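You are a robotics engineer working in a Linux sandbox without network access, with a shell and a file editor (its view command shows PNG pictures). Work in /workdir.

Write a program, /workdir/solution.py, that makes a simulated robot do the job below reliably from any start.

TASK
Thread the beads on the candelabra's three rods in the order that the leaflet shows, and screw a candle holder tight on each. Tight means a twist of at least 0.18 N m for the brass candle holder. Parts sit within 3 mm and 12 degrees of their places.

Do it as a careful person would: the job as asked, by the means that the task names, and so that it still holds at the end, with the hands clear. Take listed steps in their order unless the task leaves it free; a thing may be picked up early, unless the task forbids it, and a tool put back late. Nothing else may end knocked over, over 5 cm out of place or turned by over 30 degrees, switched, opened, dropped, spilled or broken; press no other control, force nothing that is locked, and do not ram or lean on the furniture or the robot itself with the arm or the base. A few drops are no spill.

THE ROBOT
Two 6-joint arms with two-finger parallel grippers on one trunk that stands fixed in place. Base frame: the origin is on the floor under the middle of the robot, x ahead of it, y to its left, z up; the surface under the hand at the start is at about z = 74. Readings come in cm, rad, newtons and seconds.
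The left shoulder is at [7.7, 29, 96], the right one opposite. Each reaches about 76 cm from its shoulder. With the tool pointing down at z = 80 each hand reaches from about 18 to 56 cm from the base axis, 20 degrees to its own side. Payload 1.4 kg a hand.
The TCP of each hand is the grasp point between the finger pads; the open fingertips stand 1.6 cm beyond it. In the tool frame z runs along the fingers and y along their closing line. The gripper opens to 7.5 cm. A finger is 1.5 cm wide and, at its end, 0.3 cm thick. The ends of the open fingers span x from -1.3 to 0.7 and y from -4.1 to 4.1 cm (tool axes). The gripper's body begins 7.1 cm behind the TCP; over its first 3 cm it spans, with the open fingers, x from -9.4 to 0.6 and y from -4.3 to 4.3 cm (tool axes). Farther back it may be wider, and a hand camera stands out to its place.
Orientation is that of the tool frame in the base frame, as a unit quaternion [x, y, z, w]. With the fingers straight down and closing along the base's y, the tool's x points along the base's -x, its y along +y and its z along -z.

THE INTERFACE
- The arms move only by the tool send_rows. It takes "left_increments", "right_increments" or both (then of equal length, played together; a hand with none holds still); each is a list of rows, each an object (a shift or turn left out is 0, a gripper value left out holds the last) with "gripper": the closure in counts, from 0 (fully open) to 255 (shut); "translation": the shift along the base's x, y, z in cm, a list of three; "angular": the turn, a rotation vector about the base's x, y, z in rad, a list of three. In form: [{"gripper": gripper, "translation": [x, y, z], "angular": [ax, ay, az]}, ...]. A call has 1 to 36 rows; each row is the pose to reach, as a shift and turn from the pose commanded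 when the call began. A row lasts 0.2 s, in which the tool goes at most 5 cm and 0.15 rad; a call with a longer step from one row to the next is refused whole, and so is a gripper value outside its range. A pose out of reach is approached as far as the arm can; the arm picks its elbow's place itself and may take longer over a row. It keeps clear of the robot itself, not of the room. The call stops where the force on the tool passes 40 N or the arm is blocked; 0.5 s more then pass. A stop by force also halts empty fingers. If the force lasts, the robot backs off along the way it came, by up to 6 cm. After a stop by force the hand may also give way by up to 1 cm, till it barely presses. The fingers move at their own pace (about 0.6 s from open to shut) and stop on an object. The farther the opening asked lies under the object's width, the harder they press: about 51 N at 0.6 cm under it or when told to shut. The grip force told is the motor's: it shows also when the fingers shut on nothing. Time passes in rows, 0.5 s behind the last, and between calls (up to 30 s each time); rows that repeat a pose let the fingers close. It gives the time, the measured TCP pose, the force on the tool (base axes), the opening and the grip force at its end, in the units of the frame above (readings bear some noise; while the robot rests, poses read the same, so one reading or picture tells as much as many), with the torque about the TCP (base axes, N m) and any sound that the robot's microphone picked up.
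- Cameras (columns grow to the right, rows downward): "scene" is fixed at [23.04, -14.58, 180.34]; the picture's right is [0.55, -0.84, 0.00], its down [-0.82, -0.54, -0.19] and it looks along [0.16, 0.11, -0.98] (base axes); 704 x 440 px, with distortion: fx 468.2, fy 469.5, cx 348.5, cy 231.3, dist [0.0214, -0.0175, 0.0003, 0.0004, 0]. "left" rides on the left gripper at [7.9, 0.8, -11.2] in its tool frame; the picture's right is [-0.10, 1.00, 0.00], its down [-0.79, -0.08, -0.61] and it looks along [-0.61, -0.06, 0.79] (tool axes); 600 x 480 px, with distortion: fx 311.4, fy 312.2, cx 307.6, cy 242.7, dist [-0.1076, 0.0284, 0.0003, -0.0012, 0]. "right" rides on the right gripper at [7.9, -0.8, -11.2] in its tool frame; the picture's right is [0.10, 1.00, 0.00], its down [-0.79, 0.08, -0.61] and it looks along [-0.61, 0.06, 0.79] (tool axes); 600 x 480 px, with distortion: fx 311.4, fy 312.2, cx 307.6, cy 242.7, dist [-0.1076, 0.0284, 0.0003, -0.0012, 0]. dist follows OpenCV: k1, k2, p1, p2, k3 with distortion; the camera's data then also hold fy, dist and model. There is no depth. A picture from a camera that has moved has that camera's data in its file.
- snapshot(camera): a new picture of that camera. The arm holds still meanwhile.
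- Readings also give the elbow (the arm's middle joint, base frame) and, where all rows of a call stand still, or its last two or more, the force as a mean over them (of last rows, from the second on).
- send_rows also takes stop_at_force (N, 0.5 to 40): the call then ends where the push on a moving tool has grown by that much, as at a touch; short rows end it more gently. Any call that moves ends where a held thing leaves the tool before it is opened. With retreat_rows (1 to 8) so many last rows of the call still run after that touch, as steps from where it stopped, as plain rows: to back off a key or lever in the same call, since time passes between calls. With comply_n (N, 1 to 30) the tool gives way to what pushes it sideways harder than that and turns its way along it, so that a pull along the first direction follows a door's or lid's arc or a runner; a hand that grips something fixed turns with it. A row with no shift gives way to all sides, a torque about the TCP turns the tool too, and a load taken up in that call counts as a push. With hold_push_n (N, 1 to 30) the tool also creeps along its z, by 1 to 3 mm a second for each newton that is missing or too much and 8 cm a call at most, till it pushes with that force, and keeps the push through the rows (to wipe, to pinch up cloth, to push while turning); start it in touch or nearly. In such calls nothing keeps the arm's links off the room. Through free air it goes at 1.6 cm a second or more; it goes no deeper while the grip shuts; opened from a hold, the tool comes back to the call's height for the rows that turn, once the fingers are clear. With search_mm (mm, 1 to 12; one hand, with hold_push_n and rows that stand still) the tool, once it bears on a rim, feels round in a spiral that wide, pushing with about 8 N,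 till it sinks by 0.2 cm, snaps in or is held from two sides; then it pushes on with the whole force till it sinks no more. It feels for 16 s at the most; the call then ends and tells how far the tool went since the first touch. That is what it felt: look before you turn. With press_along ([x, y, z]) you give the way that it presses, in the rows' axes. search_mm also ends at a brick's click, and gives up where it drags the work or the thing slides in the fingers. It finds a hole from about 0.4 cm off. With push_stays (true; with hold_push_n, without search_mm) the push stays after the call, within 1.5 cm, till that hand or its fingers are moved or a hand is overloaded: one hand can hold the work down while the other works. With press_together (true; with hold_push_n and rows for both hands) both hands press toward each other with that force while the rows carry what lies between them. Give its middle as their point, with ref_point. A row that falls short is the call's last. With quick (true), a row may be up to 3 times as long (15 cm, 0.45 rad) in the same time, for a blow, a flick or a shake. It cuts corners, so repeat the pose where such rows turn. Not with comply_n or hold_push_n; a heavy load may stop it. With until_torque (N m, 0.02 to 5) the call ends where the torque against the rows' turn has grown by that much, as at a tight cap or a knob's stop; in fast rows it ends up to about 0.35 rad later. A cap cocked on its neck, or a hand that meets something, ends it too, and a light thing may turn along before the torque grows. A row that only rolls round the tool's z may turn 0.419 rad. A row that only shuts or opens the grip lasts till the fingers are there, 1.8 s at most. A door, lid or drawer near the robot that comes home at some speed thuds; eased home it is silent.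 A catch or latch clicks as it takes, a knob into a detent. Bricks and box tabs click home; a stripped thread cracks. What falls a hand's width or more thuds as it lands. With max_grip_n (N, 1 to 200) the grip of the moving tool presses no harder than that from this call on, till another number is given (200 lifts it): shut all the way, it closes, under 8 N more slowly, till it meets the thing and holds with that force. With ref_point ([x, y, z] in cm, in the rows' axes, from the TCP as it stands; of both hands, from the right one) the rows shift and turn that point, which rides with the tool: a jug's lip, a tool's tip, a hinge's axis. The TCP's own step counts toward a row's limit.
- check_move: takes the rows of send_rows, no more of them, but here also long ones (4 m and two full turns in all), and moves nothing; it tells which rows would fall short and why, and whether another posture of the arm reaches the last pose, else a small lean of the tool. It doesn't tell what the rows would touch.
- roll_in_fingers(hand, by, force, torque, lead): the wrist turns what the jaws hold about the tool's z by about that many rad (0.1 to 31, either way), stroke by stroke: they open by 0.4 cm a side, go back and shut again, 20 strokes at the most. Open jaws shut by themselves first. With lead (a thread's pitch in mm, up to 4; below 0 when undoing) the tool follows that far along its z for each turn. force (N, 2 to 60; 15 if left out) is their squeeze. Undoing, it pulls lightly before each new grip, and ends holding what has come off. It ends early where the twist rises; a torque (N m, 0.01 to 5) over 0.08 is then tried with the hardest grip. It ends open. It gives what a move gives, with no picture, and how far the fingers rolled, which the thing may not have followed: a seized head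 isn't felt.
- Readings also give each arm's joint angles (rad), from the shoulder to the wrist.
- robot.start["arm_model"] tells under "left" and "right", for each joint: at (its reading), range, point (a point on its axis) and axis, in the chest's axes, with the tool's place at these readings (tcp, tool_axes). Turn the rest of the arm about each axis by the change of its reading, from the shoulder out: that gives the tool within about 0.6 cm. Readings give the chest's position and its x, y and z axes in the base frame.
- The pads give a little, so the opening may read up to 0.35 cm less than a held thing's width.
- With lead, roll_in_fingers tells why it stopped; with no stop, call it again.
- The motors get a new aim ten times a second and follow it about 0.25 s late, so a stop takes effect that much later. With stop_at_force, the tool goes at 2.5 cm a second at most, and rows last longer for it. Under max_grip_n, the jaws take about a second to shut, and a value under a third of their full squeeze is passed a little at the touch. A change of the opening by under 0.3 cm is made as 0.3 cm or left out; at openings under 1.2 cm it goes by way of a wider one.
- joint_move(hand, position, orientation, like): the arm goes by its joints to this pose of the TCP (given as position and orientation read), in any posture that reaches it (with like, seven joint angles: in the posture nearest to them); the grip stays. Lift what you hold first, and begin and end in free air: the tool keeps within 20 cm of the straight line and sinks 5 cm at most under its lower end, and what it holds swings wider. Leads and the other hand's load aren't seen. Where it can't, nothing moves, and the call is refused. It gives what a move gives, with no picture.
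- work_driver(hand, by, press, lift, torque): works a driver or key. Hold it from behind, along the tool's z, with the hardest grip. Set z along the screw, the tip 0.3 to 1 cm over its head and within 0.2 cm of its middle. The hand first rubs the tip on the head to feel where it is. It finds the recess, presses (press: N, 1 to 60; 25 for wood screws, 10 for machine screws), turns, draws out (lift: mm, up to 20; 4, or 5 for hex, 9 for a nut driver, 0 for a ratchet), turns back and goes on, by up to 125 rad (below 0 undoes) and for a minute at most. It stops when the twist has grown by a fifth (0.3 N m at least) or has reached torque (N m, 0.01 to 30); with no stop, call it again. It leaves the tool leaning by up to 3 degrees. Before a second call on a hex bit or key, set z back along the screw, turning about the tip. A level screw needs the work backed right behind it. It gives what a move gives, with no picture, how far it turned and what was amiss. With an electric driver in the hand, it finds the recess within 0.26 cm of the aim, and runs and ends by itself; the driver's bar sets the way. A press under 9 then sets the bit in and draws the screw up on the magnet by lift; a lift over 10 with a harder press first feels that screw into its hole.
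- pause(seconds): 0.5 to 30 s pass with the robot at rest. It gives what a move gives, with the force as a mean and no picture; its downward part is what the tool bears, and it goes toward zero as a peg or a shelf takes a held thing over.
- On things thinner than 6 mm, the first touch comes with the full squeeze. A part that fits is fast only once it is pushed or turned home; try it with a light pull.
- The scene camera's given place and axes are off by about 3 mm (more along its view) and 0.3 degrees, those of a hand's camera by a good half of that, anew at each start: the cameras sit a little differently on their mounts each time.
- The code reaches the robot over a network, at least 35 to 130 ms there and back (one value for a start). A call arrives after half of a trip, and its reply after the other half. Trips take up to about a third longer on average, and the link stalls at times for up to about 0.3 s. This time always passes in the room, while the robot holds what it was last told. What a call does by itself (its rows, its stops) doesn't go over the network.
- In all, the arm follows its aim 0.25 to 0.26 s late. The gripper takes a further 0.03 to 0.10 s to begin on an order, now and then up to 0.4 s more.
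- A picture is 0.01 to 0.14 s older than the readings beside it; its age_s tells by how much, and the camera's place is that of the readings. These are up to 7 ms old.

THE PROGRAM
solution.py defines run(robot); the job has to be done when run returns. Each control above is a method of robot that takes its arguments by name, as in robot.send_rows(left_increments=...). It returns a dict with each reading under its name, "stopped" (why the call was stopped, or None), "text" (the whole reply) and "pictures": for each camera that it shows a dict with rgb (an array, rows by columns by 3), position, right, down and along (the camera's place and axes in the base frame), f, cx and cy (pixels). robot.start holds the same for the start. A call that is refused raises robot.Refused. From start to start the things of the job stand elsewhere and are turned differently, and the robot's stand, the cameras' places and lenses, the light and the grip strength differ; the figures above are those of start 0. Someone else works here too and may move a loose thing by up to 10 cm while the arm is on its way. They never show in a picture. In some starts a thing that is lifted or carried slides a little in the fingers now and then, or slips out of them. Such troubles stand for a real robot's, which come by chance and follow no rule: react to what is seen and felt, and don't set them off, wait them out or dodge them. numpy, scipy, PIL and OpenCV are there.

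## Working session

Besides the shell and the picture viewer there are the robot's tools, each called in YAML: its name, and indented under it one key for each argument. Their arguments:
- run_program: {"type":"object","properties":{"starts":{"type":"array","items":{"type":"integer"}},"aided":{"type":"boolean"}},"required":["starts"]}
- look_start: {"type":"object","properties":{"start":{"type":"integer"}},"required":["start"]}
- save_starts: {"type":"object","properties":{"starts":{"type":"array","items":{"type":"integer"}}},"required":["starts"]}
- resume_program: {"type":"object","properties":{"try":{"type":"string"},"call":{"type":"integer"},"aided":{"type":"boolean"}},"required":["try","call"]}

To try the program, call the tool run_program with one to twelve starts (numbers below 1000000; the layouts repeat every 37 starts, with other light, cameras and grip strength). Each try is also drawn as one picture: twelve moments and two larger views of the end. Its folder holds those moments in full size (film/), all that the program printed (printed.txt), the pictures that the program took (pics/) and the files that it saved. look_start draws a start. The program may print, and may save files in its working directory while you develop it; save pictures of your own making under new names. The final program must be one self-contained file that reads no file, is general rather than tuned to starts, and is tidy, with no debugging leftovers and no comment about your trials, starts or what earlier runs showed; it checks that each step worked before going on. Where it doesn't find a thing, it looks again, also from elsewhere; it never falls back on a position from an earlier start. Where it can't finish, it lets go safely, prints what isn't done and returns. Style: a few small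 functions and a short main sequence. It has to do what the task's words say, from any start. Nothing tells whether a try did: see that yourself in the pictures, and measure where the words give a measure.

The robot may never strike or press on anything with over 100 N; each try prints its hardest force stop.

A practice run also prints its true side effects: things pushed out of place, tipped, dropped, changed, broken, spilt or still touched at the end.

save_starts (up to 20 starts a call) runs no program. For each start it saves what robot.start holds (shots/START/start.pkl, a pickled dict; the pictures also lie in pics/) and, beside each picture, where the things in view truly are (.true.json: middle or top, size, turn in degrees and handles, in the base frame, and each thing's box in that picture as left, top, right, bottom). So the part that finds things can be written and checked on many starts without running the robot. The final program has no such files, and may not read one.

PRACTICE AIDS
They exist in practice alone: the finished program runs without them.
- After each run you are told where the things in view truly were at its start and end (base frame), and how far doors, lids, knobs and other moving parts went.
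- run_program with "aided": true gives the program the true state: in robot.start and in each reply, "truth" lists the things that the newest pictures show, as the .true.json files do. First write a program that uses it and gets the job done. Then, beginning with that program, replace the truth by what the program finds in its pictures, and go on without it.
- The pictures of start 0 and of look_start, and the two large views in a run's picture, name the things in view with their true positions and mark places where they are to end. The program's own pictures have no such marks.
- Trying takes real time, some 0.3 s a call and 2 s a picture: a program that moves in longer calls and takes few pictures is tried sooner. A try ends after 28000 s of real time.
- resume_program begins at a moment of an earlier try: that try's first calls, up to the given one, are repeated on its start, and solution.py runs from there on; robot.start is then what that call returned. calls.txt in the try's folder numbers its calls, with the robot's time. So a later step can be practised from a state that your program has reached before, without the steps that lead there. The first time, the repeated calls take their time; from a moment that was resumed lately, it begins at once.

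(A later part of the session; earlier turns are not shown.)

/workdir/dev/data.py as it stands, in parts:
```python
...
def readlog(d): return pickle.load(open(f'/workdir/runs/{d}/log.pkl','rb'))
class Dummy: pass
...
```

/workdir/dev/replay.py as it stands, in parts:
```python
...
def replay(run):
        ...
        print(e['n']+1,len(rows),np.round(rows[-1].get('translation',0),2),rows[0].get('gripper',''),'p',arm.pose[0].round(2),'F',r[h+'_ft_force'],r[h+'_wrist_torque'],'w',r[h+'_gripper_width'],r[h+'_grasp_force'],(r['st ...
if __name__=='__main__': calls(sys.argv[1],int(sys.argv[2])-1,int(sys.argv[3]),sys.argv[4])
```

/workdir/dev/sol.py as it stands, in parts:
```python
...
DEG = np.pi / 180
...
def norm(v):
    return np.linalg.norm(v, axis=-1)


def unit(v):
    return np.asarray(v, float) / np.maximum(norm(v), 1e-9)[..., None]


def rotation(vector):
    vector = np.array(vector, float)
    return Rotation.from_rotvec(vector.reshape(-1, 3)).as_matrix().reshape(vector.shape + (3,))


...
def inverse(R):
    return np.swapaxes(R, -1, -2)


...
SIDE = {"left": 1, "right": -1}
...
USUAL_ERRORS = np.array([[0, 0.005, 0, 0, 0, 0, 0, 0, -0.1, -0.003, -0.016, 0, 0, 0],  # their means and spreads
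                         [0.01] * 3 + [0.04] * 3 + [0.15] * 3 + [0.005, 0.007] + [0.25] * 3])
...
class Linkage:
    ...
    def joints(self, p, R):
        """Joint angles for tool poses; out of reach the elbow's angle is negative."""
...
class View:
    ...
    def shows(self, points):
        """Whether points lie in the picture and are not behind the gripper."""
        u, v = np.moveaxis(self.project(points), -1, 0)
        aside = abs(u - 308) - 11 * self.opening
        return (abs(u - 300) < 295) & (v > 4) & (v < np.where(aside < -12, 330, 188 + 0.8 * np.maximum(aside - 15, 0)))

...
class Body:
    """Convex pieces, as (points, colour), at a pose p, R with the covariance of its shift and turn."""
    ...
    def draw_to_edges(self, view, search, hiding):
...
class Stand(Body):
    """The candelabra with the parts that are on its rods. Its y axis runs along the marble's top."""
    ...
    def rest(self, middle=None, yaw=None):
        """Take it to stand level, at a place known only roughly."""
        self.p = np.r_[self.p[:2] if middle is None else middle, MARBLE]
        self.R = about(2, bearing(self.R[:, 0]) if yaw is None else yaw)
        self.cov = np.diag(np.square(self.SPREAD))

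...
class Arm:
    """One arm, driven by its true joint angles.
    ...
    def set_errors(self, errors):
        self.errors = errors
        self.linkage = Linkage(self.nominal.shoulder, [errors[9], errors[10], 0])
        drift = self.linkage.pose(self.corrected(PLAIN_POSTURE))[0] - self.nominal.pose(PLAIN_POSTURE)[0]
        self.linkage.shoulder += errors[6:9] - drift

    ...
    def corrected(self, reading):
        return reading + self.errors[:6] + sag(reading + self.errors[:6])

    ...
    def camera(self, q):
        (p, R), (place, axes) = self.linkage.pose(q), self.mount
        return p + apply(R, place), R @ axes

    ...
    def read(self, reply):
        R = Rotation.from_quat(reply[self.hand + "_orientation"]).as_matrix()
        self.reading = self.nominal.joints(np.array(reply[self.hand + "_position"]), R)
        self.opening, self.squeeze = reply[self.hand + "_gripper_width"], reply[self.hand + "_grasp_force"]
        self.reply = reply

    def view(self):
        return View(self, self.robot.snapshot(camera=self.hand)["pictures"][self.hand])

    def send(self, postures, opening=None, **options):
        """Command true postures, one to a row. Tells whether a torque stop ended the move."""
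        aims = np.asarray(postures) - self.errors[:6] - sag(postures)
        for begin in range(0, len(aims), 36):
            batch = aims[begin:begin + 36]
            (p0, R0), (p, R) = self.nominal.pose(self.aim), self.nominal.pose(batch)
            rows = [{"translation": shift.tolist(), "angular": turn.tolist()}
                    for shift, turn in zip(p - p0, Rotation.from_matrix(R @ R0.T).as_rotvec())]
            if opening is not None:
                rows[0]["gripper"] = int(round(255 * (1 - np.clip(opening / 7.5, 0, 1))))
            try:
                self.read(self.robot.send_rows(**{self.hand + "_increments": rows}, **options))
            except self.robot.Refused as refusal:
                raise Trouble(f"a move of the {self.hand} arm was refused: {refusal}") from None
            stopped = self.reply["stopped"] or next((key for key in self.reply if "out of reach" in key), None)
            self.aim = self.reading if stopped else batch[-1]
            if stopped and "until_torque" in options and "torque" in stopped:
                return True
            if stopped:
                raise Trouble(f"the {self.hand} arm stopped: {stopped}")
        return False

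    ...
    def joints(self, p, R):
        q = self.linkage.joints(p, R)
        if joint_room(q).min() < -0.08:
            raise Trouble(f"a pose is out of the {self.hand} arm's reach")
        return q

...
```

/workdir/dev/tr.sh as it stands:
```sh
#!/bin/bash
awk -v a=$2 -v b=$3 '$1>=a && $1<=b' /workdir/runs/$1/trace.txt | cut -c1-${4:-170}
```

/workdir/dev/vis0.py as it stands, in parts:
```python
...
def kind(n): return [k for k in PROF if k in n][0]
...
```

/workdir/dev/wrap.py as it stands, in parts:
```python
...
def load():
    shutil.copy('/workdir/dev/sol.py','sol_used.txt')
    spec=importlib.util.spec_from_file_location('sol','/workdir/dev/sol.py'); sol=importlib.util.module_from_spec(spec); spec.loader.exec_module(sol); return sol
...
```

```bash
cd /workdir/dev; cat > pnp.py <<'E'
from replay import *
np.set_printoptions(precision=2,suppress=True,linewidth=200)
KK={'teal':TEAL,'pearl':PEARL,'purple':PURPLE,'pink':PINK,'gold':GOLD}
def scene_body(v,T):
    pieces=[]
    for t in T:
        k=kind(t['name'])
        if k=='base':
            s=Stand(); s.rest(t['centre'][:2],(t['yaw']+90)*DEG); pieces+=[(s.p+P@s.R.T,c) for P,c in s.pieces[:1]]
        elif k in KK and t['tilt']<10 and v.shows(np.array(t['centre'])): pieces.append((KK[k].points+t['centre'],KK[k].colour))
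    return Body([(P-v.p,c) for P,c in pieces],v.p,np.eye(3),[1.5]*3+[.05]*3)
def solve(v,T=None):
    b=scene_body(v,T or v.truth)
    if not b.pieces: return None
    for s in (25,12,6):
        b.cov=np.diag(np.square([1.5]*3+[.05]*3)); r=b.draw_to_edges(v,s,())
    # world' = b.p + b.R (world - v.p) is what the nominal camera sees
    R=b.R.T@v.R; p=v.p+b.R.T@(v.p-b.p)
    return p,R,r,len(b.pieces),np.sqrt(np.diag(b.cov))
if __name__=='__main__':
  job,L,fits,view=replay(sys.argv[1])
  for n in map(int,sys.argv[2:]):
    v=view(n-1); o=solve(v)
    if not o: continue
    p,R,r,m,sd=o; place,axes=v.arm.mount; Rt=R@axes.T; q=v.arm.linkage.joints(p-Rt@place,Rt)
    print(n,m,'%.2f'%r,'cam',p-v.p,'sd',sd[:3],'rot',Rotation.from_matrix(R@v.R.T).as_rotvec()/DEG,'dq',(q-v.arm.corrected(v.reading))/DEG)
E
python3 pnp.py 020_start14 379 383 385 387 389 391 393 455 457 459 541 657
```

```text
379 11 0.85 cam [-0.46 -0.1   0.02] sd [0.07 0.05 0.05] rot [ 0.42 -0.76  0.14] dq [-0.39 -1.39  1.84 -1.06  0.73  0.36]
383 3 0.73 cam [-0.25  0.76 -0.2 ] sd [0.11 0.25 0.13] rot [-0.71 -1.42 -1.52] dq [ 1.4  -0.35  0.68 -0.97 -2.72 -1.68]
385 13 0.85 cam [-0.03 -0.32  0.38] sd [0.09 0.03 0.09] rot [ 0.38 -0.52 -0.06] dq [-0.29 -1.29  1.21 -0.77  0.    0.32]
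387 4 0.27 cam [-1.32 -0.43  0.65] sd [0.34 0.2  0.36] rot [ 1.97 -0.38  1.03] dq [-0.19 -6.6  11.93 -6.31  1.87  1.09]
389 2 0.15 cam [ 0.81  0.21 -0.61] sd [0.87 0.84 0.72] rot [-0.12 -1.03 -0.45] dq [-0.11  3.69 -5.77  1.14 -0.54 -0.31]
391 13 0.49 cam [0.8  1.55 0.25] sd [0.08 0.06 0.07] rot [-2.6   3.37 -0.36] dq [ 2.62  2.64 -3.66  2.72 -4.1  -2.39]
393 13 0.78 cam [-0.33  0.02  0.02] sd [0.03 0.03 0.03] rot [ 0.32 -0.48  0.16] dq [-0.25 -1.1   1.63 -0.71  0.6   0.27]
455 8 0.88 cam [-0.04 -0.09  0.11] sd [0.05 0.05 0.05] rot [ 0.19 -0.21  0.23] dq [-0.23 -0.11 -0.17  0.24  0.51  0.15]
457 8 0.92 cam [-0.34 -0.27  0.05] sd [0.07 0.06 0.08] rot [ 0.29 -0.53  0.02] dq [-0.79 -0.62  0.54 -0.23  0.86  0.4 ]
459 7 0.85 cam [-0.42 -0.35  0.2 ] sd [0.08 0.06 0.09] rot [ 0.6  -0.72 -0.02] dq [-0.87 -0.92  0.91 -0.46  1.1   0.43]
541 12 0.48 cam [0.3  1.3  0.05] sd [0.07 0.05 0.05] rot [-1.99  2.47 -0.4 ] dq [ 1.94  0.65 -0.11  0.71 -3.13 -1.83]
657 4 0.71 cam [-0.13  0.07  0.13] sd [0.03 0.04 0.04] rot [ 0.29 -0.03  0.45] dq [-0.03 -0.4   0.43  0.17  0.51  0.22]
```

```bash
cd /workdir/dev; python3 - <<'E'
import re
s=open('pnp.py').read()
s=s.replace("""    for s in (25,12,6):
        b.cov=np.diag(np.square([1.5]*3+[.05]*3)); r=b.draw_to_edges(v,s,())
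""","""    best=[]
    for tx in (0,-.03,.03,-.06,.06):
        c=copy.copy(b); c.R=rotation(v.R[:,0]*tx)
        for s,k in ((16,.1),(8,.5),(5,1.5)):
            c.cov=np.diag(np.square([k]*3+[.05]*3)); r=c.draw_to_edges(v,s,())
        best.append((r,c))
        if r>.75: break
    r,b=max(best,key=lambda x:x[0])
""").replace("'dq',","'q',v.reading,'dq',").replace("'sd',sd[:3],","")
open('pnp.py','w').write(s)
E
python3 pnp.py 020_start14 381 383 385 387 389 391 393 445 447 449 451 453 531 533 535 537 539 541 ; python3 - <<'E'
import pickle
L=pickle.load(open('/workdir/runs/020_start14/log.pkl','rb'))
for n in (381,657): print([(t['name'][:10],t['centre'],t['tilt']) for t in L[n-1]['r']['truth']])
print(L[0]['r'].keys())
E
```

```text
381 3 0.62 cam [-0.08 -0.16  0.19] rot [ 0.63 -0.73  0.04] q [ 0.38  0.74  1.22  0.44 -0.04 -0.14] dq [-0.21 -1.08  1.24 -1.07  0.38  0.1 ]
383 3 0.75 cam [-0.22  0.73 -0.15] rot [-0.69 -1.29 -1.48] q [ 0.44  0.3   1.75  0.13 -0.16 -0.26] dq [ 1.33 -0.31  0.52 -0.75 -2.59 -1.63]
385 13 0.85 cam [-0.03 -0.32  0.38] rot [ 0.38 -0.52 -0.06] q [ 0.72  0.6   1.31  0.64 -0.73 -1.27] dq [-0.29 -1.29  1.22 -0.77  0.    0.31]
387 4 0.27 cam [-0.8  -0.05  0.05] rot [0.53 0.42 0.52] q [ 0.28  1.18  0.38  1.18 -0.09 -1.06] dq [ 0.16 -3.12  6.29 -2.94  0.64  0.32]
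389 2 0.34 cam [ 0.    0.12 -0.28] rot [-2.64  2.37  1.19] q [0.4  1.08 0.41 1.23 0.16 1.09] dq [ 0.46  3.57 -5.03  4.8  -1.45  0.82]
391 13 0.80 cam [-1.16  0.13 -0.01] rot [ 0.38 -0.09  0.36] q [-0.42  0.85  0.54  1.23  0.21  0.85] dq [-0.44 -4.12  7.18 -2.83  0.51  0.74]
393 13 0.78 cam [-0.33  0.02  0.02] rot [ 0.33 -0.48  0.16] q [-0.47  0.72  0.87  0.91  0.37  0.84] dq [-0.26 -1.1   1.63 -0.71  0.62  0.27]
445 2 0.69 cam [-0.52  0.12  0.26] rot [-0.64 -1.39 -0.14] q [ 0.4   0.79  1.17  0.42 -0.23 -0.51] dq [ 0.62 -1.99  2.5  -1.48 -1.34 -0.24]
447 13 0.91 cam [-0.19 -0.21  0.36] rot [ 0.39 -0.51  0.12] q [ 0.67  0.58  1.35  0.53 -0.71 -1.12] dq [-0.06 -1.3   1.27 -0.75  0.05  0.22]
449 3 0.48 cam [-1.24  0.58 -0.22] rot [-0.74  0.64 -0.46] q [ 0.34  0.99  0.44  1.15 -0.03 -0.2 ] dq [ 1.09 -3.43  7.13 -2.79 -0.76 -1.41]
451 3 0.45 cam [-0.52 -0.16  0.92] rot [-0.06  0.27 -0.21] q [0.07 0.87 0.73 1.11 0.62 1.38] dq [-0.15 -1.45  0.53  1.17 -0.04 -0.06]
453 3 0.79 cam [-0.44  0.25  0.07] rot [ 0.26 -1.   -0.83] q [ 0.2   0.29  1.84 -0.04  0.29  0.28] dq [ 0.41 -1.43  1.75 -1.63 -0.77 -1.01]
531 3 0.61 cam [-0.21 -0.12  0.1 ] rot [-0.25 -2.82  1.36] q [ 0.42  0.58  1.69 -0.22 -0.1  -0.15] dq [ 0.55 -1.79  2.76 -3.6  -0.45  1.53]
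533 3 0.68 cam [ 0.14 -0.08 -0.01] rot [ 0.9  -0.34  0.5 ] q [0.31 0.32 1.77 0.04 0.18 0.18] dq [-0.35 -0.16  0.18 -0.58  1.11  0.2 ]
535 14 0.77 cam [-0.01 -0.25  0.37] rot [ 0.47 -0.41 -0.04] q [ 0.69  0.44  1.59  0.28 -0.64 -0.9 ] dq [-0.32 -1.07  0.76 -0.44  0.22  0.25]
537 4 0.90 cam [-1.69 -0.02  0.42] rot [ 0.34 -0.81  0.75] q [ 0.55  0.87  0.63  1.19 -0.42 -1.37] dq [ 1.11 -5.13  8.05 -3.64 -0.18 -0.39]
539 3 0.20 cam [ 0.37 -0.07 -0.51] rot [1.82 1.99 2.38] q [0.41 1.14 0.33 1.19 0.18 0.94] dq [-0.29  1.99 -3.34  2.92  2.73  2.45]
541 12 0.80 cam [-1.12  0.22  0.  ] rot [ 0.34 -0.12  0.42] q [-0.4   0.87  0.57  1.16  0.19  0.73] dq [-0.28 -4.09  7.15 -2.92  0.49  0.63]
[('candelabra', [50.1, 18.6, 83.5], 0), ('gold space', [48.3, 26.2, 77.8], 0), ('large teal', [48.3, 26.1, 79.9], 0), ('pink facet', [51.8, 10.9, 82.3], 0), ('large crea', [49.5, 55.5, 75.1], 0), ('purple bar', [50.0, 18.6, 79.7], 180), ('gold space', [51.8, 10.9, 77.8], 0), ('purple bar', [57.3, -1.7, 76.4], 0), ('large crea', [50.0, 18.6, 82.0], 0), ('large teal', [62.3, -1.0, 76.6], 0), ('large crea', [54.8, 48.2, 75.1], 0), ('pink facet', [48.4, 26.2, 82.3], 0), ('gold space', [50.0, 18.6, 77.8], 0), ('gold space', [67.6, -7.9, 74.5], 0), ('large teal', [51.8, 11.0, 79.9], 0), ('pink facet', [27.0, 50.2, 75.3], 55)]
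[('candelabra', [50.0, 18.6, 83.5], 0), ('gold space', [48.3, 26.2, 77.8], 0), ('large teal', [48.3, 26.1, 79.9], 0), ('pink facet', [51.8, 10.9, 82.3], 0), ('large crea', [49.5, 55.5, 75.1], 0), ('purple bar', [50.0, 18.6, 79.7], 180), ('gold space', [51.8, 10.9, 77.8], 0), ('purple bar', [57.3, -1.7, 76.4], 0), ('large crea', [50.0, 18.6, 82.0], 0), ('large teal', [62.3, -1.0, 76.6], 0), ('large crea', [51.8, 10.9, 84.2], 180), ('pink facet', [48.4, 26.2, 82.3], 0), ('gold space', [50.0, 18.6, 77.8], 0), ('gold space', [67.6, -7.9, 74.5], 0), ('large teal', [51.8, 11.0, 79.9], 0), ('pink facet', [27.0, 50.2, 75.3], 55)]
dict_keys(['stopped', 'text', 'time_s', 'left_position', 'left_orientation', 'left_ft_force', 'left_wrist_torque', 'left_gripper_width', 'left_grasp_force', 'left_joint angles', 'left_elbow', 'right_position', 'right_orientation', 'right_ft_force', 'right_wrist_torque', 'right_gripper_width', 'right_grasp_force', 'right_joint angles', 'right_elbow', 'chest position', 'chest axes', 'truth', 'pictures'])
```

```bash
cd /workdir/dev; cat > pnp_all.py <<'E'
from pnp import *
for run in sys.argv[1:]:
    job,L,fits,view=replay(run); out=[]; last=None
    for e in L[1:]:
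        if e['name']!='snapshot': continue
        v=view(e['n'])
        if any(o['arm']==v.arm.hand and norm(o['q']-v.reading)<.12 for o in out): continue
        if len(scene_body(v,v.truth).pieces)<5: continue
        p,R,r,m,sd=solve(v)
        if r>.65: out.append(dict(n=e['n'],arm=v.arm.hand,q=v.reading,p=p,R=R,r=r,m=m,sd=sd,p0=v.p,R0=v.R,rows=len(L[e['n']-1]['kw'].get(v.arm.hand+'_increments',[]))))
    pickle.dump(out,open(f'pnp_{run}.pkl','wb')); print(run,len(out))
E
(timeout 560 python3 pnp_all.py 020_start14 020_start0 & timeout 560 python3 pnp_all.py 020_start7 020_start1; wait)
```

```text
020_start7 88
020_start1 89
020_start14 189
020_start0 96
```

```bash
cd /workdir/dev; cat > t2.py <<'E'
from data import *
np.set_printoptions(precision=2,suppress=True,linewidth=200)
for run in ('020_start14','020_start0','020_start7','020_start1'):
    D=pickle.load(open(f'pnp_{run}.pkl','rb')); st=pickle.load(open(sorted(glob.glob(f'/workdir/runs/{run}/state_*.pkl'))[0],'rb'))
    for h,E in zip(SIDE,st['E']):
        d=[o for o in D if o['arm']==h and o['sd'][:3].max()<.15]
        print(run,h,len(d),E)
        for lo,hi in ((0,.5),(.5,.65),(.65,.8),(.8,1),(1,1.3),(1.3,1.7),(1.7,3)):
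            s=[o for o in d if lo<o['q'][2]<=hi]
            if s: print('   bend',lo,hi,len(s),'pitch %.2f'%np.mean([o['q'][3] for o in s]),np.mean([o['p']-o['p0'] for o in s],0),np.std([o['p']-o['p0'] for o in s],0),np.mean([Rotation.from_matrix(o['R']@o['R0'].T).as_rotvec()/DEG for o in s],0))
E
python3 t2.py
```

```text
020_start14 left 107 [-0.    0.    0.01  0.09  0.    0.03 -0.02 -0.01 -0.25 -0.   -0.01  0.02  0.28 -0.11]
   bend 0 0.5 1 pitch 1.17 [-1.15  0.08  0.25] [0. 0. 0.] [0.44 0.68 0.91]
   bend 0.5 0.65 4 pitch 1.12 [-0.84 -0.04  0.04] [0.48 0.22 0.06] [0.62 0.   0.37]
   bend 0.65 0.8 5 pitch 1.14 [-0.69 -0.09  0.19] [0.33 0.18 0.08] [0.45 0.13 0.32]
   bend 0.8 1 7 pitch 0.88 [-0.31 -0.18  0.23] [0.17 0.11 0.1 ] [ 0.55 -0.17  0.24]
   bend 1 1.3 33 pitch 0.83 [-0.27 -0.19  0.26] [0.12 0.1  0.14] [ 0.42 -0.28  0.15]
   bend 1.3 1.7 42 pitch 0.68 [-0.22 -0.24  0.24] [0.14 0.12 0.18] [ 0.39 -0.23  0.08]
   bend 1.7 3 15 pitch 0.50 [-0.19 -0.21  0.3 ] [0.2  0.18 0.32] [0.46 0.11 0.19]
020_start14 right 29 [-0.    0.01  0.01  0.06  0.03  0.04  0.02  0.01  0.06 -0.   -0.01 -0.1   0.02 -0.01]
   bend 0 0.5 12 pitch 1.09 [-0.99 -0.33 -0.1 ] [0.41 0.16 0.22] [ 0.1   0.08 -0.08]
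   bend 0.5 0.65 4 pitch 1.13 [-0.45 -0.28  0.18] [0.29 0.15 0.17] [ 0.33 -0.37  0.38]
   bend 0.8 1 3 pitch 0.62 [-0.04  0.05  0.23] [0.07 0.06 0.11] [-0.18  0.06  0.14]
   bend 1 1.3 3 pitch 0.44 [-0.02 -0.11  0.18] [0.15 0.06 0.09] [0.07 0.03 0.46]
   bend 1.3 1.7 2 pitch 0.57 [-0.06  0.01 -0.05] [0.04 0.01 0.12] [ 0.1  -0.16  0.02]
   bend 1.7 3 5 pitch 0.15 [-0.03  0.03 -0.05] [0.05 0.08 0.08] [-0.04 -0.15  0.01]
020_start0 left 35 [ 0.    0.01  0.01  0.07 -0.01 -0.05 -0.05 -0.   -0.15  0.   -0.02  0.27  0.22 -0.23]
   bend 0.5 0.65 1 pitch 0.52 [-0.59  0.44  0.04] [0. 0. 0.] [ 0.51 -0.32  0.47]
   bend 0.8 1 4 pitch 0.86 [-0.21  0.07  0.18] [0.03 0.02 0.04] [0.2  0.04 0.11]
   bend 1 1.3 11 pitch 0.86 [-0.12  0.11  0.14] [0.07 0.12 0.07] [ 0.09  0.06 -0.08]
   bend 1.3 1.7 11 pitch 0.66 [-0.1   0.07  0.12] [0.17 0.11 0.18] [ 0.18 -0.01 -0.  ]
   bend 1.7 3 8 pitch 0.29 [-0.15  0.    0.07] [0.17 0.15 0.15] [ 0.37 -0.17  0.19]
020_start0 right 55 [-0.02  0.01  0.    0.03  0.08 -0.04  0.05  0.    0.02 -0.01 -0.01  0.09  0.2  -0.13]
   bend 0 0.5 1 pitch 1.27 [-0.22 -0.27  0.23] [0. 0. 0.] [0.87 0.19 0.31]
   bend 0.5 0.65 1 pitch 1.26 [ 0.21 -0.02  0.2 ] [0. 0. 0.] [-0.    0.61 -0.3 ]
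   bend 0.8 1 11 pitch 0.84 [0.07 0.04 0.1 ] [0.07 0.16 0.08] [0.08 0.21 0.14]
   bend 1 1.3 18 pitch 0.73 [0.02 0.04 0.11] [0.14 0.09 0.1 ] [0.12 0.22 0.07]
   bend 1.3 1.7 14 pitch 0.66 [-0.02 -0.   -0.04] [0.17 0.2  0.21] [0.25 0.01 0.14]
   bend 1.7 3 10 pitch 0.11 [-0.15  0.23  0.06] [0.21 0.25 0.17] [-0.13  0.18 -0.35]
020_start7 left 43 [ 0.01  0.01 -0.01 -0.06 -0.02 -0.02  0.02  0.11 -0.15  0.   -0.02 -0.21  0.08  0.37]
   bend 0.5 0.65 1 pitch 0.97 [-0.22  0.03  0.09] [0. 0. 0.] [ 0.18 -0.05  0.01]
   bend 0.8 1 1 pitch 1.38 [ 0.08 -0.06  0.11] [0. 0. 0.] [ 0.22  0.03 -0.15]
   bend 1 1.3 7 pitch 1.05 [-0.14 -0.05  0.15] [0.13 0.09 0.1 ] [0.18 0.09 0.28]
   bend 1.3 1.7 16 pitch 0.84 [-0.12 -0.08  0.22] [0.13 0.1  0.14] [0.18 0.3  0.22]
   bend 1.7 3 18 pitch 0.93 [-0.06  0.07  0.11] [0.12 0.11 0.12] [-0.02  0.01 -0.04]
020_start7 right 33 [-0.    0.01  0.   -0.01  0.01  0.04 -0.02 -0.11 -0.13 -0.   -0.02 -0.09  0.05  0.08]
   bend 0.65 0.8 1 pitch 1.16 [0.02 0.17 0.23] [0. 0. 0.] [-0.15  0.24  0.23]
   bend 0.8 1 4 pitch 1.01 [-0.03 -0.06  0.17] [0.05 0.08 0.03] [0.2  0.13 0.08]
   bend 1 1.3 8 pitch 0.95 [-0.01  0.07  0.22] [0.07 0.12 0.09] [-0.1   0.24  0.08]
   bend 1.3 1.7 10 pitch 0.80 [0.01 0.06 0.13] [0.11 0.19 0.11] [-0.05  0.25  0.16]
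   bend 1.7 3 10 pitch 0.32 [-0.04  0.11  0.04] [0.09 0.06 0.1 ] [-0.05  0.07  0.11]
020_start1 left 62 [ 0.    0.01 -0.01 -0.04 -0.02 -0.03  0.04  0.02 -0.26 -0.   -0.02 -0.4  -0.03  0.33]
   bend 0 0.5 1 pitch 1.28 [-0.03  0.02  0.12] [0. 0. 0.] [ 0.48 -0.08  0.2 ]
   bend 1 1.3 5 pitch 0.99 [-0.02 -0.1   0.05] [0.11 0.13 0.12] [ 0.32 -0.14  0.1 ]
   bend 1.3 1.7 37 pitch 0.87 [-0.07 -0.09  0.1 ] [0.13 0.12 0.1 ] [ 0.21 -0.22  0.05]
   bend 1.7 3 19 pitch 0.63 [-0.05 -0.09  0.18] [0.09 0.13 0.12] [ 0.4  -0.11 -0.01]
020_start1 right 17 [ 0.01  0.01  0.   -0.01 -0.02  0.04 -0.04 -0.02  0.01  0.   -0.02 -0.16  0.05 -0.18]
   bend 0 0.5 1 pitch 1.02 [-0.32 -0.13 -0.04] [0. 0. 0.] [ 0.6  -1.48 -0.04]
   bend 0.65 0.8 3 pitch 0.91 [ 0.01  0.03 -0.  ] [0.1  0.27 0.18] [-0.1  -0.23 -0.43]
   bend 0.8 1 2 pitch 0.63 [-0.07 -0.09  0.03] [0.04 0.04 0.03] [ 0.35 -0.2  -0.08]
   bend 1 1.3 5 pitch 0.75 [-0.03  0.07  0.2 ] [0.07 0.06 0.22] [-0.18  0.04 -0.21]
   bend 1.3 1.7 3 pitch 0.89 [-0.02 -0.11 -0.04] [0.03 0.07 0.01] [ 0.29 -0.33 -0.06]
   bend 1.7 3 3 pitch 0.33 [-0.02  0.02 -0.07] [0.05 0.06 0.06] [ 0.22 -0.26  0.03]
```

```bash
cd /workdir/dev; cat > t3.py <<'E'
from data import *
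np.set_printoptions(precision=2,suppress=True,linewidth=200)
for run,h in (('020_start14','left'),('020_start14','right'),('020_start0','left'),('020_start0','right'),('020_start7','left'),('020_start1','left')):
    D=pickle.load(open(f'pnp_{run}.pkl','rb')); r=Dummy(); r.start=readlog(run)[0]['r']; a=Arm(r,h)
    d=[o for o in D if o['arm']==h and o['sd'][:3].max()<.2 and o['r']>.72]
    Q=np.array([o['q'] for o in d]); P=np.array([o['p'] for o in d]); RR=np.array([o['R'] for o in d]); look=unit([0,-.3,1])*20
    def res(x):
        a.set_errors(x); p,R=a.camera(a.corrected(Q)); return np.c_[P+RR@look-p-R@look,Rotation.from_matrix(RR@inverse(R)).as_rotvec()/DEG]
    g=Q[:,2]>.95
    x=least_squares(lambda x:np.r_[(res(x)[g]/[.06,.06,.1,.3,.3,.3]).ravel(),(x-USUAL_ERRORS[0])/USUAL_ERRORS[1]],USUAL_ERRORS[0],x_scale=USUAL_ERRORS[1],loss='soft_l1').x
    e=res(x); s=a.linkage.shoulder-a.nominal.shoulder
    print(run,h,x,'shift',s,'rms',e[g].std(0))
    for i in np.argsort(Q[:,2]):
        if Q[i,2]<.95: print('  ',d[i]['n']+1,Q[i],e[i],'frac %.2f'%(-e[i,:3]@s/(s@s)))
E
python3 t3.py | cut -c1-150
```

```text
020_start14 left [ 0.    0.    0.01  0.1   0.    0.03 -0.15 -0.05  0.16  0.   -0.02  0.07  0.23  0.  ] shift [ 2.36  0.01 -0.45] rms [0.13 0.11 0.11 0
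   1142 [-0.68  1.09  0.36  1.17  0.14  0.65] [-1.22  0.41  0.01 -0.01  0.9   0.8 ] frac 0.50
   969 [ 0.38  0.99  0.51  1.12 -0.65 -1.34] [-1.4   0.5   0.17  0.3  -0.2   0.35] frac 0.58
   391 [-0.42  0.85  0.54  1.23  0.21  0.85] [-1.01  0.38 -0.18 -0.04  0.12  0.25] frac 0.40
   1410 [-0.68  0.98  0.57  0.96  0.12  0.38] [-0.84  0.16 -0.12  0.81 -0.02  0.36] frac 0.34
   541 [-0.4   0.87  0.57  1.16  0.19  0.73] [-0.97  0.47 -0.19 -0.07  0.08  0.32] frac 0.38
   965 [-0.93  0.9   0.59  1.14  0.36  1.11] [-0.05  0.02  0.03  0.04  0.7   0.11] frac 0.02
   167 [-0.42  0.83  0.68  1.09  0.01 -0.  ] [-0.66  0.35 -0.12 -0.24  0.    0.26] frac 0.26
   1298 [-0.92  0.85  0.7   1.1   0.38  1.17] [-0.05  0.03  0.04  0.05  0.6   0.01] frac 0.02
   1144 [-0.24  0.74  0.7   1.2   0.11  0.55] [-0.74  0.1  -0.12  0.06  0.5   0.18] frac 0.29
   1364 [-0.33  0.74  0.72  1.2  -0.1  -0.66] [-0.54  0.24 -0.11 -0.01  0.28  0.29] frac 0.21
   1366 [-0.29  0.71  0.74  1.12 -0.04 -0.17] [-0.63  0.04 -0.02  0.28  0.3   0.33] frac 0.26
   153 [-0.41  0.68  0.87  0.93  0.01 -0.  ] [-0.27  0.02 -0.02  0.11 -0.29  0.23] frac 0.11
   393 [-0.47  0.72  0.87  0.91  0.37  0.84] [-0.12  0.19 -0.07 -0.09 -0.27  0.06] frac 0.05
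   1200 [-0.3   0.64  0.88  1.07 -0.16 -0.7 ] [-0.17  0.12 -0.01  0.11  0.06  0.13] frac 0.07
020_start14 right [-0.    0.    0.    0.07  0.02  0.04 -0.01  0.07  0.14 -0.01 -0.01 -0.07 -0.01  0.02] shift [ 1.86  0.01 -0.19] rms [0.1  0.12 0.16 
   1349 [0.65 1.19 0.17 1.31 0.11 0.69] [-1.43 -0.67 -0.18  0.02  0.66 -0.66] frac 0.75
   1453 [0.9  1.12 0.2  1.23 0.41 0.99] [-0.87 -0.53  0.05 -0.19  0.8  -0.21] frac 0.46
   664 [0.48 1.06 0.26 1.07 0.03 0.06] [-1.17 -0.35 -0.4   0.21  0.3   0.08] frac 0.60
   45 [0.5  1.14 0.28 1.06 0.19 0.48] [-1.26 -0.25 -0.45 -0.    0.6  -0.03] frac 0.65
   1071 [0.23 1.26 0.28 0.76 0.5  0.7 ] [-1.38 -0.52 -0.34  0.1  -0.24 -0.49] frac 0.72
   572 [0.26 1.1  0.35 1.2  0.66 1.26] [-1.16 -0.31 -0.45  0.32 -0.16 -0.31] frac 0.59
   1121 [0.31 1.03 0.36 1.26 0.36 1.11] [-0.98 -0.24 -0.43  0.16 -0.48  0.04] frac 0.50
   1293 [0.94 1.06 0.37 1.28 0.32 1.21] [-0.43 -0.36  0.01 -0.29  0.11 -0.24] frac 0.23
   430 [0.79 1.15 0.39 1.01 0.69 1.14] [-0.7  -0.12 -0.22  0.3  -0.08 -0.11] frac 0.36
   662 [ 0.73  1.08  0.48  0.85 -0.71 -1.04] [-0.18 -0.36  0.04 -0.03  0.24  0.1 ] frac 0.10
   426 [ 0.7   1.    0.51  1.03 -0.56 -1.14] [-0.35 -0.21  0.    0.61 -0.72 -0.04] frac 0.18
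   1008 [0.85 0.92 0.55 1.24 0.36 1.26] [-0.   -0.27  0.15 -0.22  0.11  0.09] frac 0.01
   1289 [ 0.91  0.95  0.55  1.16 -0.54 -1.33] [-0.14 -0.13  0.07  0.66  0.54  1.03] frac 0.08
   488 [0.57 0.97 0.58 1.07 0.66 1.24] [-0.53 -0.23 -0.18  0.1  -1.03  0.03] frac 0.27
020_start0 left [ 0.   -0.    0.01  0.08 -0.01 -0.05 -0.11  0.11  0.12  0.01 -0.02  0.27  0.21 -0.15] shift [ 2.04 -0.21 -0.47] rms [0.08 0.09 0.09 0.
   54 [-0.94  1.13  0.54  0.52 -0.49 -0.53] [-0.29  0.44 -0.2   0.35 -0.36  0.48] frac 0.13
   371 [-0.69  0.6   0.83  0.92  0.01  0.1 ] [-0.08 -0.01  0.11 -0.04 -0.09  0.01] frac 0.05
   395 [-0.67  0.67  0.87  0.87 -0.04 -0.02] [-0.02  0.05 -0.02 -0.05 -0.01  0.1 ] frac 0.01
   378 [-0.67  0.62  0.92  0.79 -0.    0.07] [-0.1   0.    0.01 -0.01  0.21  0.03] frac 0.05
   578 [-0.67  0.54  0.93  0.87 -0.04  0.01] [-0.02  0.11  0.06  0.14 -0.    0.34] frac 0.02
020_start0 right [-0.02 -0.    0.    0.03  0.08 -0.04 -0.01  0.06  0.15 -0.01 -0.01  0.1   0.24 -0.01] shift [ 0.91 -0.82 -0.09] rms [0.08 0.1  0.12 0
   35 [ 0.36  1.15  0.27  1.27 -0.27 -0.81] [-0.26 -0.04  0.06  0.76  0.03  0.26] frac 0.14
   47 [0.93 0.98 0.56 1.26 0.03 1.12] [ 0.13 -0.06  0.1  -0.28  0.33 -0.35] frac -0.11
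   914 [0.5  0.58 0.82 1.05 0.45 0.89] [-0.06  0.24 -0.12 -0.49 -0.03  0.84] frac 0.16
   127 [ 0.64  0.67  0.85  1.04 -0.09 -0.04] [ 0.04 -0.07  0.    0.04  0.17  0.05] frac -0.06
   272 [ 0.8   0.71  0.88  0.72 -0.21 -0.19] [-0.08  0.18 -0.03  0.    0.43  0.1 ] frac 0.14
   293 [ 0.83  0.69  0.88  0.84 -0.28 -0.36] [ 0.06 -0.11 -0.06  0.19  0.15  0.03] frac -0.10
   792 [0.4  0.57 0.89 1.09 0.31 0.9 ] [ 0.    0.07  0.02 -0.35  0.03 -0.07] frac 0.04
   108 [ 0.63  0.59  0.94  0.84 -0.05  0.07] [-0.01 -0.26  0.14 -0.09  0.17 -0.13] frac -0.13
020_start7 left [ 0.01  0.01 -0.01 -0.05 -0.02 -0.02 -0.05  0.02 -0.    0.   -0.02 -0.14  0.1   0.3 ] shift [-1.47 -0.11 -0.14] rms [0.07 0.07 0.1  0.
   45 [-0.76  1.07  0.52  0.97 -0.63 -0.95] [-0.16 -0.02 -0.04 -0.04 -0.14 -0.05] frac -0.11
020_start1 left [ 0.01  0.01 -0.01 -0.04 -0.02 -0.03  0.05  0.04  0.02  0.   -0.02 -0.38 -0.06  0.35] shift [-1.07 -0.01 -0.07] rms [0.06 0.08 0.06 0.
   47 [-0.62  1.09  0.44  1.28 -0.31 -1.15] [-0.06  0.06 -0.08  0.24  0.08  0.11] frac -0.06
```

```bash
cd /workdir; python3 dev/show.py z 020_start14 381 445 511 513 531 593 603 605 623 625 657 769; dev/tr.sh 020_start14 657 975 140
```

```text
 657     fit teal 0.00 [0.3  0.38] [62.28 -1.01 76.6 ] moved [0. 0. 0.] turn 0.0
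 657     !! TROUBLE a teal bead is not where it was seen
 657   recover teal 1
 657    inspect teal@[62.28 -1.01 76.6 ]/0
 666    stock [1, 1, 2, 1, 1, 3] stand [50.17 18.59 77.  ] 13.0 pink@[27.07 50.09 75.23]/52 cand@[31.05  6.66 75.98]/59 pear@[49.71 55.46 75
 666   advance teal 1
 666    pick l teal@[62.49 -0.89 76.6 ]/0 h-29/l37 0
 669     fit teal 0.54 [0.54 0.48] [62.57 -1.17 76.59] moved [ 0.08 -0.28 -0.01] turn 0.0
 671     fit teal 0.43 [0.43 0.43] [62.89 -1.39 76.56] moved [ 0.32 -0.22 -0.04] turn 0.0
 673     grip 3.04
 675     fit teal* 0.97  [-0.3   0.02  1.11] moved [-0.31  0.02  0.45] turn 0.1
 675    thread l 1 h-14/l37
 677     fit teal* 0.97  [-0.36  0.01  1.19] moved [-0.06  0.01  0.08] turn 0.0
 677     fit stand 0.94  [50.1  18.73 76.88] moved [-0.07  0.14 -0.22] turn 0.4
 679     fit teal* 1.00  [-0.35  0.01  1.17] moved [ 0.02  0.01 -0.02] turn 0.1
 679     fit stand 0.92  [50.07 18.55 76.89] moved [-0.03 -0.18  0.01] turn 0.0
 682     fit teal* 0.99  [-0.35  0.01  1.17] moved [-0.01  0.01  0.  ] turn 0.0
 682     fit stand 0.94  [50.07 18.51 76.88] moved [-0.   -0.03 -0.01] turn 0.0
 689     feel_down 1.17 of 1.00, off [ 0.07 -0.03] F [0.3, -1.0, 0.9]
 690     fit teal* 0.96  [-0.37  0.01  1.19] moved [-0.02  0.01  0.02] turn 0.1
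 690     fit stand 0.92  [50.03 18.52 76.85] moved [-0.04  0.01 -0.03] turn 0.0
 695     fit stand 0.91  [50.11 18.67 76.93] moved [0.08 0.15 0.08] turn 0.1
 695     fit teal 0.79 [0.79 0.79] [50.41 18.64 84.13] moved [ 0.33 -0.08 -0.28] turn 0.3
 695    is_on True
 695  done t=877 real=1222 stand [50.11 18.67 76.93] 12.9
 695   advance purp 0
 695    pick l purp@[33.99 35.67 76.4 ]/0 h14/l12 0
 697     fit purp 0.80  [33.79 35.71 76.4 ] moved [-0.2   0.04 -0.  ] turn 0.2
 699     fit purp 0.83  [33.68 35.75 76.38] moved [-0.11  0.04 -0.02] turn 0.6
 701     grip 1.86
 703     fit purp* 0.84  [-0.18  0.02  1.04] moved [-0.14  0.02  0.14] turn 0.4
 703    thread l 0 h0/l11
 705     fit purp* 0.87  [-0.24  0.02  1.12] moved [-0.06  0.02  0.08] turn 0.2
 705     fit stand 0.89  [50.2  18.45 76.83] moved [ 0.09 -0.23 -0.27] turn 0.5
 707     fit purp* 0.90  [-0.26  0.02  1.14] moved [-0.02  0.02  0.02] turn 0.3
 707     fit stand 0.90  [50.23 18.54 76.85] moved [0.04 0.09 0.02] turn 0.0
 711     fit purp* 0.86  [-0.26  0.02  1.15] moved [-0.01  0.02  0.01] turn 0.3
 711     fit stand 0.89  [50.25 18.66 76.87] moved [0.02 0.12 0.02] turn 0.0
 719     feel_down 1.18 of 1.00, off [ 0.   -0.13] F [3.7, 0.2, 0.7]
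 720     fit purp* 0.94  [-0.27  0.02  1.16] moved [-0.    0.02  0.  ] turn 0.5
 720     fit stand 0.88  [50.2  18.56 76.86] moved [-0.05 -0.09 -0.01] turn 0.1
 726     fit stand 0.90  [50.21 18.46 76.9 ] moved [ 0.01 -0.1   0.04] turn 0.1
 726     fit purp 0.85  [48.51 26.21 86.27] moved [ 0.04  0.06 -0.05] turn 1.1
 726    is_on True
 726  done t=905 real=1269 stand [50.21 18.46 76.9 ] 12.7
 726   advance purp 2
 726    pick l purp@[57.35 -1.66 76.4 ]/0 h-29/l37 0
 728     fit purp 0.97  [57.07 -1.57 76.39] moved [-0.28  0.09 -0.01] turn 0.1
 730     fit purp 0.86  [57.01 -1.64 76.37] moved [-0.06 -0.07 -0.02] turn 0.3
 735     grip 1.86
 737     fit purp* 0.90  [-0.18  0.02  1.19] moved [-0.13  0.02  0.34] turn 0.2
 737    thread l 2 h-7/l37
 739     fit purp* 0.92  [-0.27  0.01  1.33] moved [-0.09  0.01  0.14] turn 0.2
 739     fit stand 0.86  [50.08 18.59 76.99] moved [-0.13  0.13 -0.11] turn 0.4
 741     fit purp* 0.97  [-0.27  0.01  1.33] moved [ 0.    0.01 -0.  ] turn 0.2
 741     fit stand 0.86  [50.08 18.74 76.91] moved [-0.01  0.15 -0.08] turn 0.2
 744     fit purp* 0.90  [-0.31 -0.    1.4 ] moved [-0.04 -0.    0.08] turn 0.2
 744     fit stand 0.86  [50.06 18.74 76.9 ] moved [-0.01 -0.   -0.01] turn 0.0
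 752     feel_down 1.26 of 1.00, off [ 0.12 -0.05] F [4.7, -1.8, 0.5]
 753     fit purp* 0.98  [-0.31 -0.    1.39] moved [ 0.   -0.   -0.01] turn 0.3
 753     fit stand 0.86  [50.   18.7  76.92] moved [-0.06 -0.05  0.02] turn 0.1
 759     fit stand 0.87  [50.   18.54 76.93] moved [-0.   -0.16  0.01] turn 0.2
 759     fit purp 0.93  [51.84 10.96 86.39] moved [ 0.09 -0.   -0.06] turn 0.9
 759    is_on True
 759  done t=937 real=1328 stand [50.   18.54 76.93] 13.2
 759   advance pear 1
 759    inspect pear@[49.71 55.46 75.2 ]/52
 767    stock [0, 1, 0, 1, 1, 3] stand [50.   18.54 76.93] 13.2 pink@[27.07 50.09 75.23]/52 cand@[31.05  6.66 75.98]/59
 767   advance pear 1
 767    pick l pear@[49.27 55.4  75.07]/0 h105/l17 0
 769     fit pear 0.00 [0.24 0.29] [49.27 55.4  75.07] moved [0. 0. 0.] turn 0.0
 769     !! TROUBLE a pearl is not where it was seen
 769   recover pear 1
 769    inspect pear@[49.27 55.4  75.07]/0
 777    stock [0, 1, 0, 1, 1, 3] stand [50.   18.54 76.93] 13.2 pink@[27.07 50.09 75.23]/52 cand@[31.05  6.66 75.98]/59
 777   advance pear 1
 777    pick l pear@[49.61 55.49 75.07]/0 h97/l37 0
 779     fit pear 0.48 [0.28 0.53] [49.83 54.55 75.06] moved [ 0.21 -0.94 -0.01] turn 0.0
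 781     fit pear 0.00 [0.33 0.31] [49.83 54.55 75.06] moved [0. 0. 0.] turn 0.0
 781     !! TROUBLE a pearl is not where it was seen
 781   recover pear 1
 782    inspect pear@[49.83 54.55 75.06]/0
 790    stock [0, 1, 0, 1, 1, 3] stand [50.   18.54 76.93] 13.2 pink@[27.07 50.09 75.23]/52 cand@[31.05  6.66 75.98]/59
 790   advance pear 1
 790    pick l pear@[49.7  55.51 75.07]/0 h82/l22 0
 792     fit pear 0.56 [0.56 0.58] [49.44 55.22 75.06] moved [-0.26 -0.29 -0.01] turn 0.0
 794     fit pear 0.50 [0.5  0.48] [49.38 54.95 75.06] moved [-0.07 -0.27 -0.01] turn 0.0
 800     grip 2.09
 802     fit pear* 0.00 [0.32 0.43] [ 0.46 -0.    0.85] moved [0. 0. 0.] turn 0.0
 802    thread l 1 h-14/l22
 804     fit pear* 0.49 [0.49 0.49] [0.35 0.06 0.88] moved [-0.11  0.06  0.03] turn 0.1
 804     fit stand 0.94  [50.17 18.48 76.91] moved [ 0.17 -0.05 -0.19] turn 0.3
 806     fit pear* 0.00 [0.43 0.13] [0.35 0.   0.88] moved [0. 0. 0.] turn 0.0
 806     fit stand 0.94  [50.17 18.61 76.87] moved [ 0.    0.13 -0.04] turn 0.0
 811     fit pear* 0.52 [0.52 0.42] [0.19 0.04 1.23] moved [-0.16  0.04  0.35] turn 0.1
 811     fit stand 0.93  [50.1  18.52 76.93] moved [-0.07 -0.09  0.06] turn 0.1
 826     feel_down -0.10 of 1.00, off [ 0.14 -0.09] F [0.6, -0.9, 9.6]
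 828     fit pear* 0.56 [0.56 0.6 ] [0.03 0.03 1.58] moved [-0.16  0.03  0.36] turn 0.1
 828     fit stand 0.94  [50.18 18.65 76.88] moved [ 0.08  0.13 -0.06] turn 0.1
 833     fit pear* 0.66 [0.66 0.66] [-0.11  0.03  1.88] moved [-0.14  0.03  0.3 ] turn 0.1
 833     fit stand 0.92  [50.21 18.7  76.91] moved [0.03 0.04 0.03] turn 0.1
 844     feel_down 0.26 of 1.00, off [ 0.01 -0.02] F [-0.8, 0.6, 7.6]
 846     fit pear* 0.66 [0.66 0.66] [-0.17  0.02  1.98] moved [-0.05  0.02  0.1 ] turn 0.1
 846     fit stand 0.94  [50.16 18.52 76.89] moved [-0.05 -0.18 -0.02] turn 0.1
 849     fit pear* 0.71 [0.71 0.71] [-0.19  0.02  2.04] moved [-0.02  0.02  0.05] turn 0.1
 849     fit stand 0.94  [50.15 18.5  76.91] moved [-0.01 -0.01  0.02] turn 0.1
 863     feel_down 0.37 of 1.00, off [0.08 0.04] F [-0.7, 0.3, 7.4]
 865     fit pear* 0.74 [0.74 0.74] [-0.2   0.02  2.07] moved [-0.01  0.02  0.03] turn 0.2
 865     fit stand 0.93  [50.19 18.66 76.89] moved [ 0.04  0.15 -0.02] turn 0.1
 869     fit pear* 0.72 [0.72 0.72] [-0.21  0.01  2.09] moved [-0.02  0.01  0.02] turn 0.1
 869     fit stand 0.93  [50.19 18.62 76.9 ] moved [ 0.   -0.03  0.  ] turn 0.1
 880     feel_down 0.42 of 1.00, off [0.11 0.01] F [-3.8, 0.7, 5.9]
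 882     fit pear* 0.74 [0.74 0.74] [-0.22  0.    2.14] moved [-0.01  0.    0.05] turn 0.0
 882     fit stand 0.94  [50.21 18.67 76.9 ] moved [0.02 0.05 0.01] turn 0.0
 886     fit pear* 0.78 [0.78 0.78] [-0.21  0.01  2.14] moved [0.01 0.01 0.  ] turn 0.1
 886     fit stand 0.93  [50.17 18.54 76.92] moved [-0.04 -0.13  0.02] turn 0.1
 899     feel_down 0.68 of 1.00, off [-0.03  0.11] F [-8.9, 1.3, 6.5]
 900     !! TROUBLE a pearl would not go on its rod
 900   recover pear 1
 901   advance pear 1
 901    thread l 1 h-37/l23
 903     fit pear* 0.75 [0.75 0.75] [-0.23  0.02  2.15] moved [-0.02  0.02  0.01] turn 0.1
 903     fit stand 0.97  [50.28 18.67 76.9 ] moved [ 0.11  0.12 -0.2 ] turn 0.5
 905     fit pear* 0.71 [0.71 0.71] [-0.2   0.02  2.1 ] moved [ 0.03  0.02 -0.06] turn 0.1
 905     fit stand 0.94  [50.21 18.43 76.84] moved [-0.06 -0.23 -0.05] turn 0.0
 910     fit pear* 0.73 [0.73 0.73] [-0.19  0.02  2.08] moved [ 0.01  0.02 -0.02] turn 0.1
 910     fit stand 0.94  [50.24 18.57 76.81] moved [ 0.03  0.14 -0.04] turn 0.1
 915      HEARD thud
 915      !! TROUBLE the left arm stopped: stopped in row 1 (left hand): the held thing left the tool; the commanded pose is now the measure
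 915   recover pear 1
 919     fit stand 0.87  [50.24 18.53 76.88] moved [-0.   -0.04  0.07] turn 0.1
 919     fit pear 0.00 [0.22 0.24] [50.26 18.61 86.93] moved [0. 0. 0.] turn 0.0
 921     fit stand 0.88  [50.2  18.47 76.86] moved [-0.04 -0.06 -0.02] turn 0.1
 921     fit pear 0.00 [0.23 0.23] [50.23 18.53 86.92] moved [0. 0. 0.] turn 0.0
 923     fit stand 0.82  [50.22 18.47 76.91] moved [ 0.01 -0.    0.05] turn 0.2
 923     fit pear 0.00 [0.22 0.22] [50.21 18.51 86.97] moved [0. 0. 0.] turn 0.0
 923    is_on False
 923    survey
 973    stock [0, 0, 0, 1, 1, 3] stand [50.  18.5 77.1] 14.1 cand@[31.01  6.68 76.03]/52 pink@[27.23 49.92 75.33]/67
 973    done t=1166 real=1666 stand [50.  18.5 77.1] 14.1
 973   advance pear 1
 973    !! TROUBLE found no pearl that can be taken
 973   recover pear 1
 975     fit stand 0.86  [50.13 18.79 76.87] moved [ 0.13  0.29 -0.23] turn 0.3
 975     fit pear 0.00 [0.4 0.4] [50.09 18.83 86.93] moved [0. 0. 0.] turn 0.0
```

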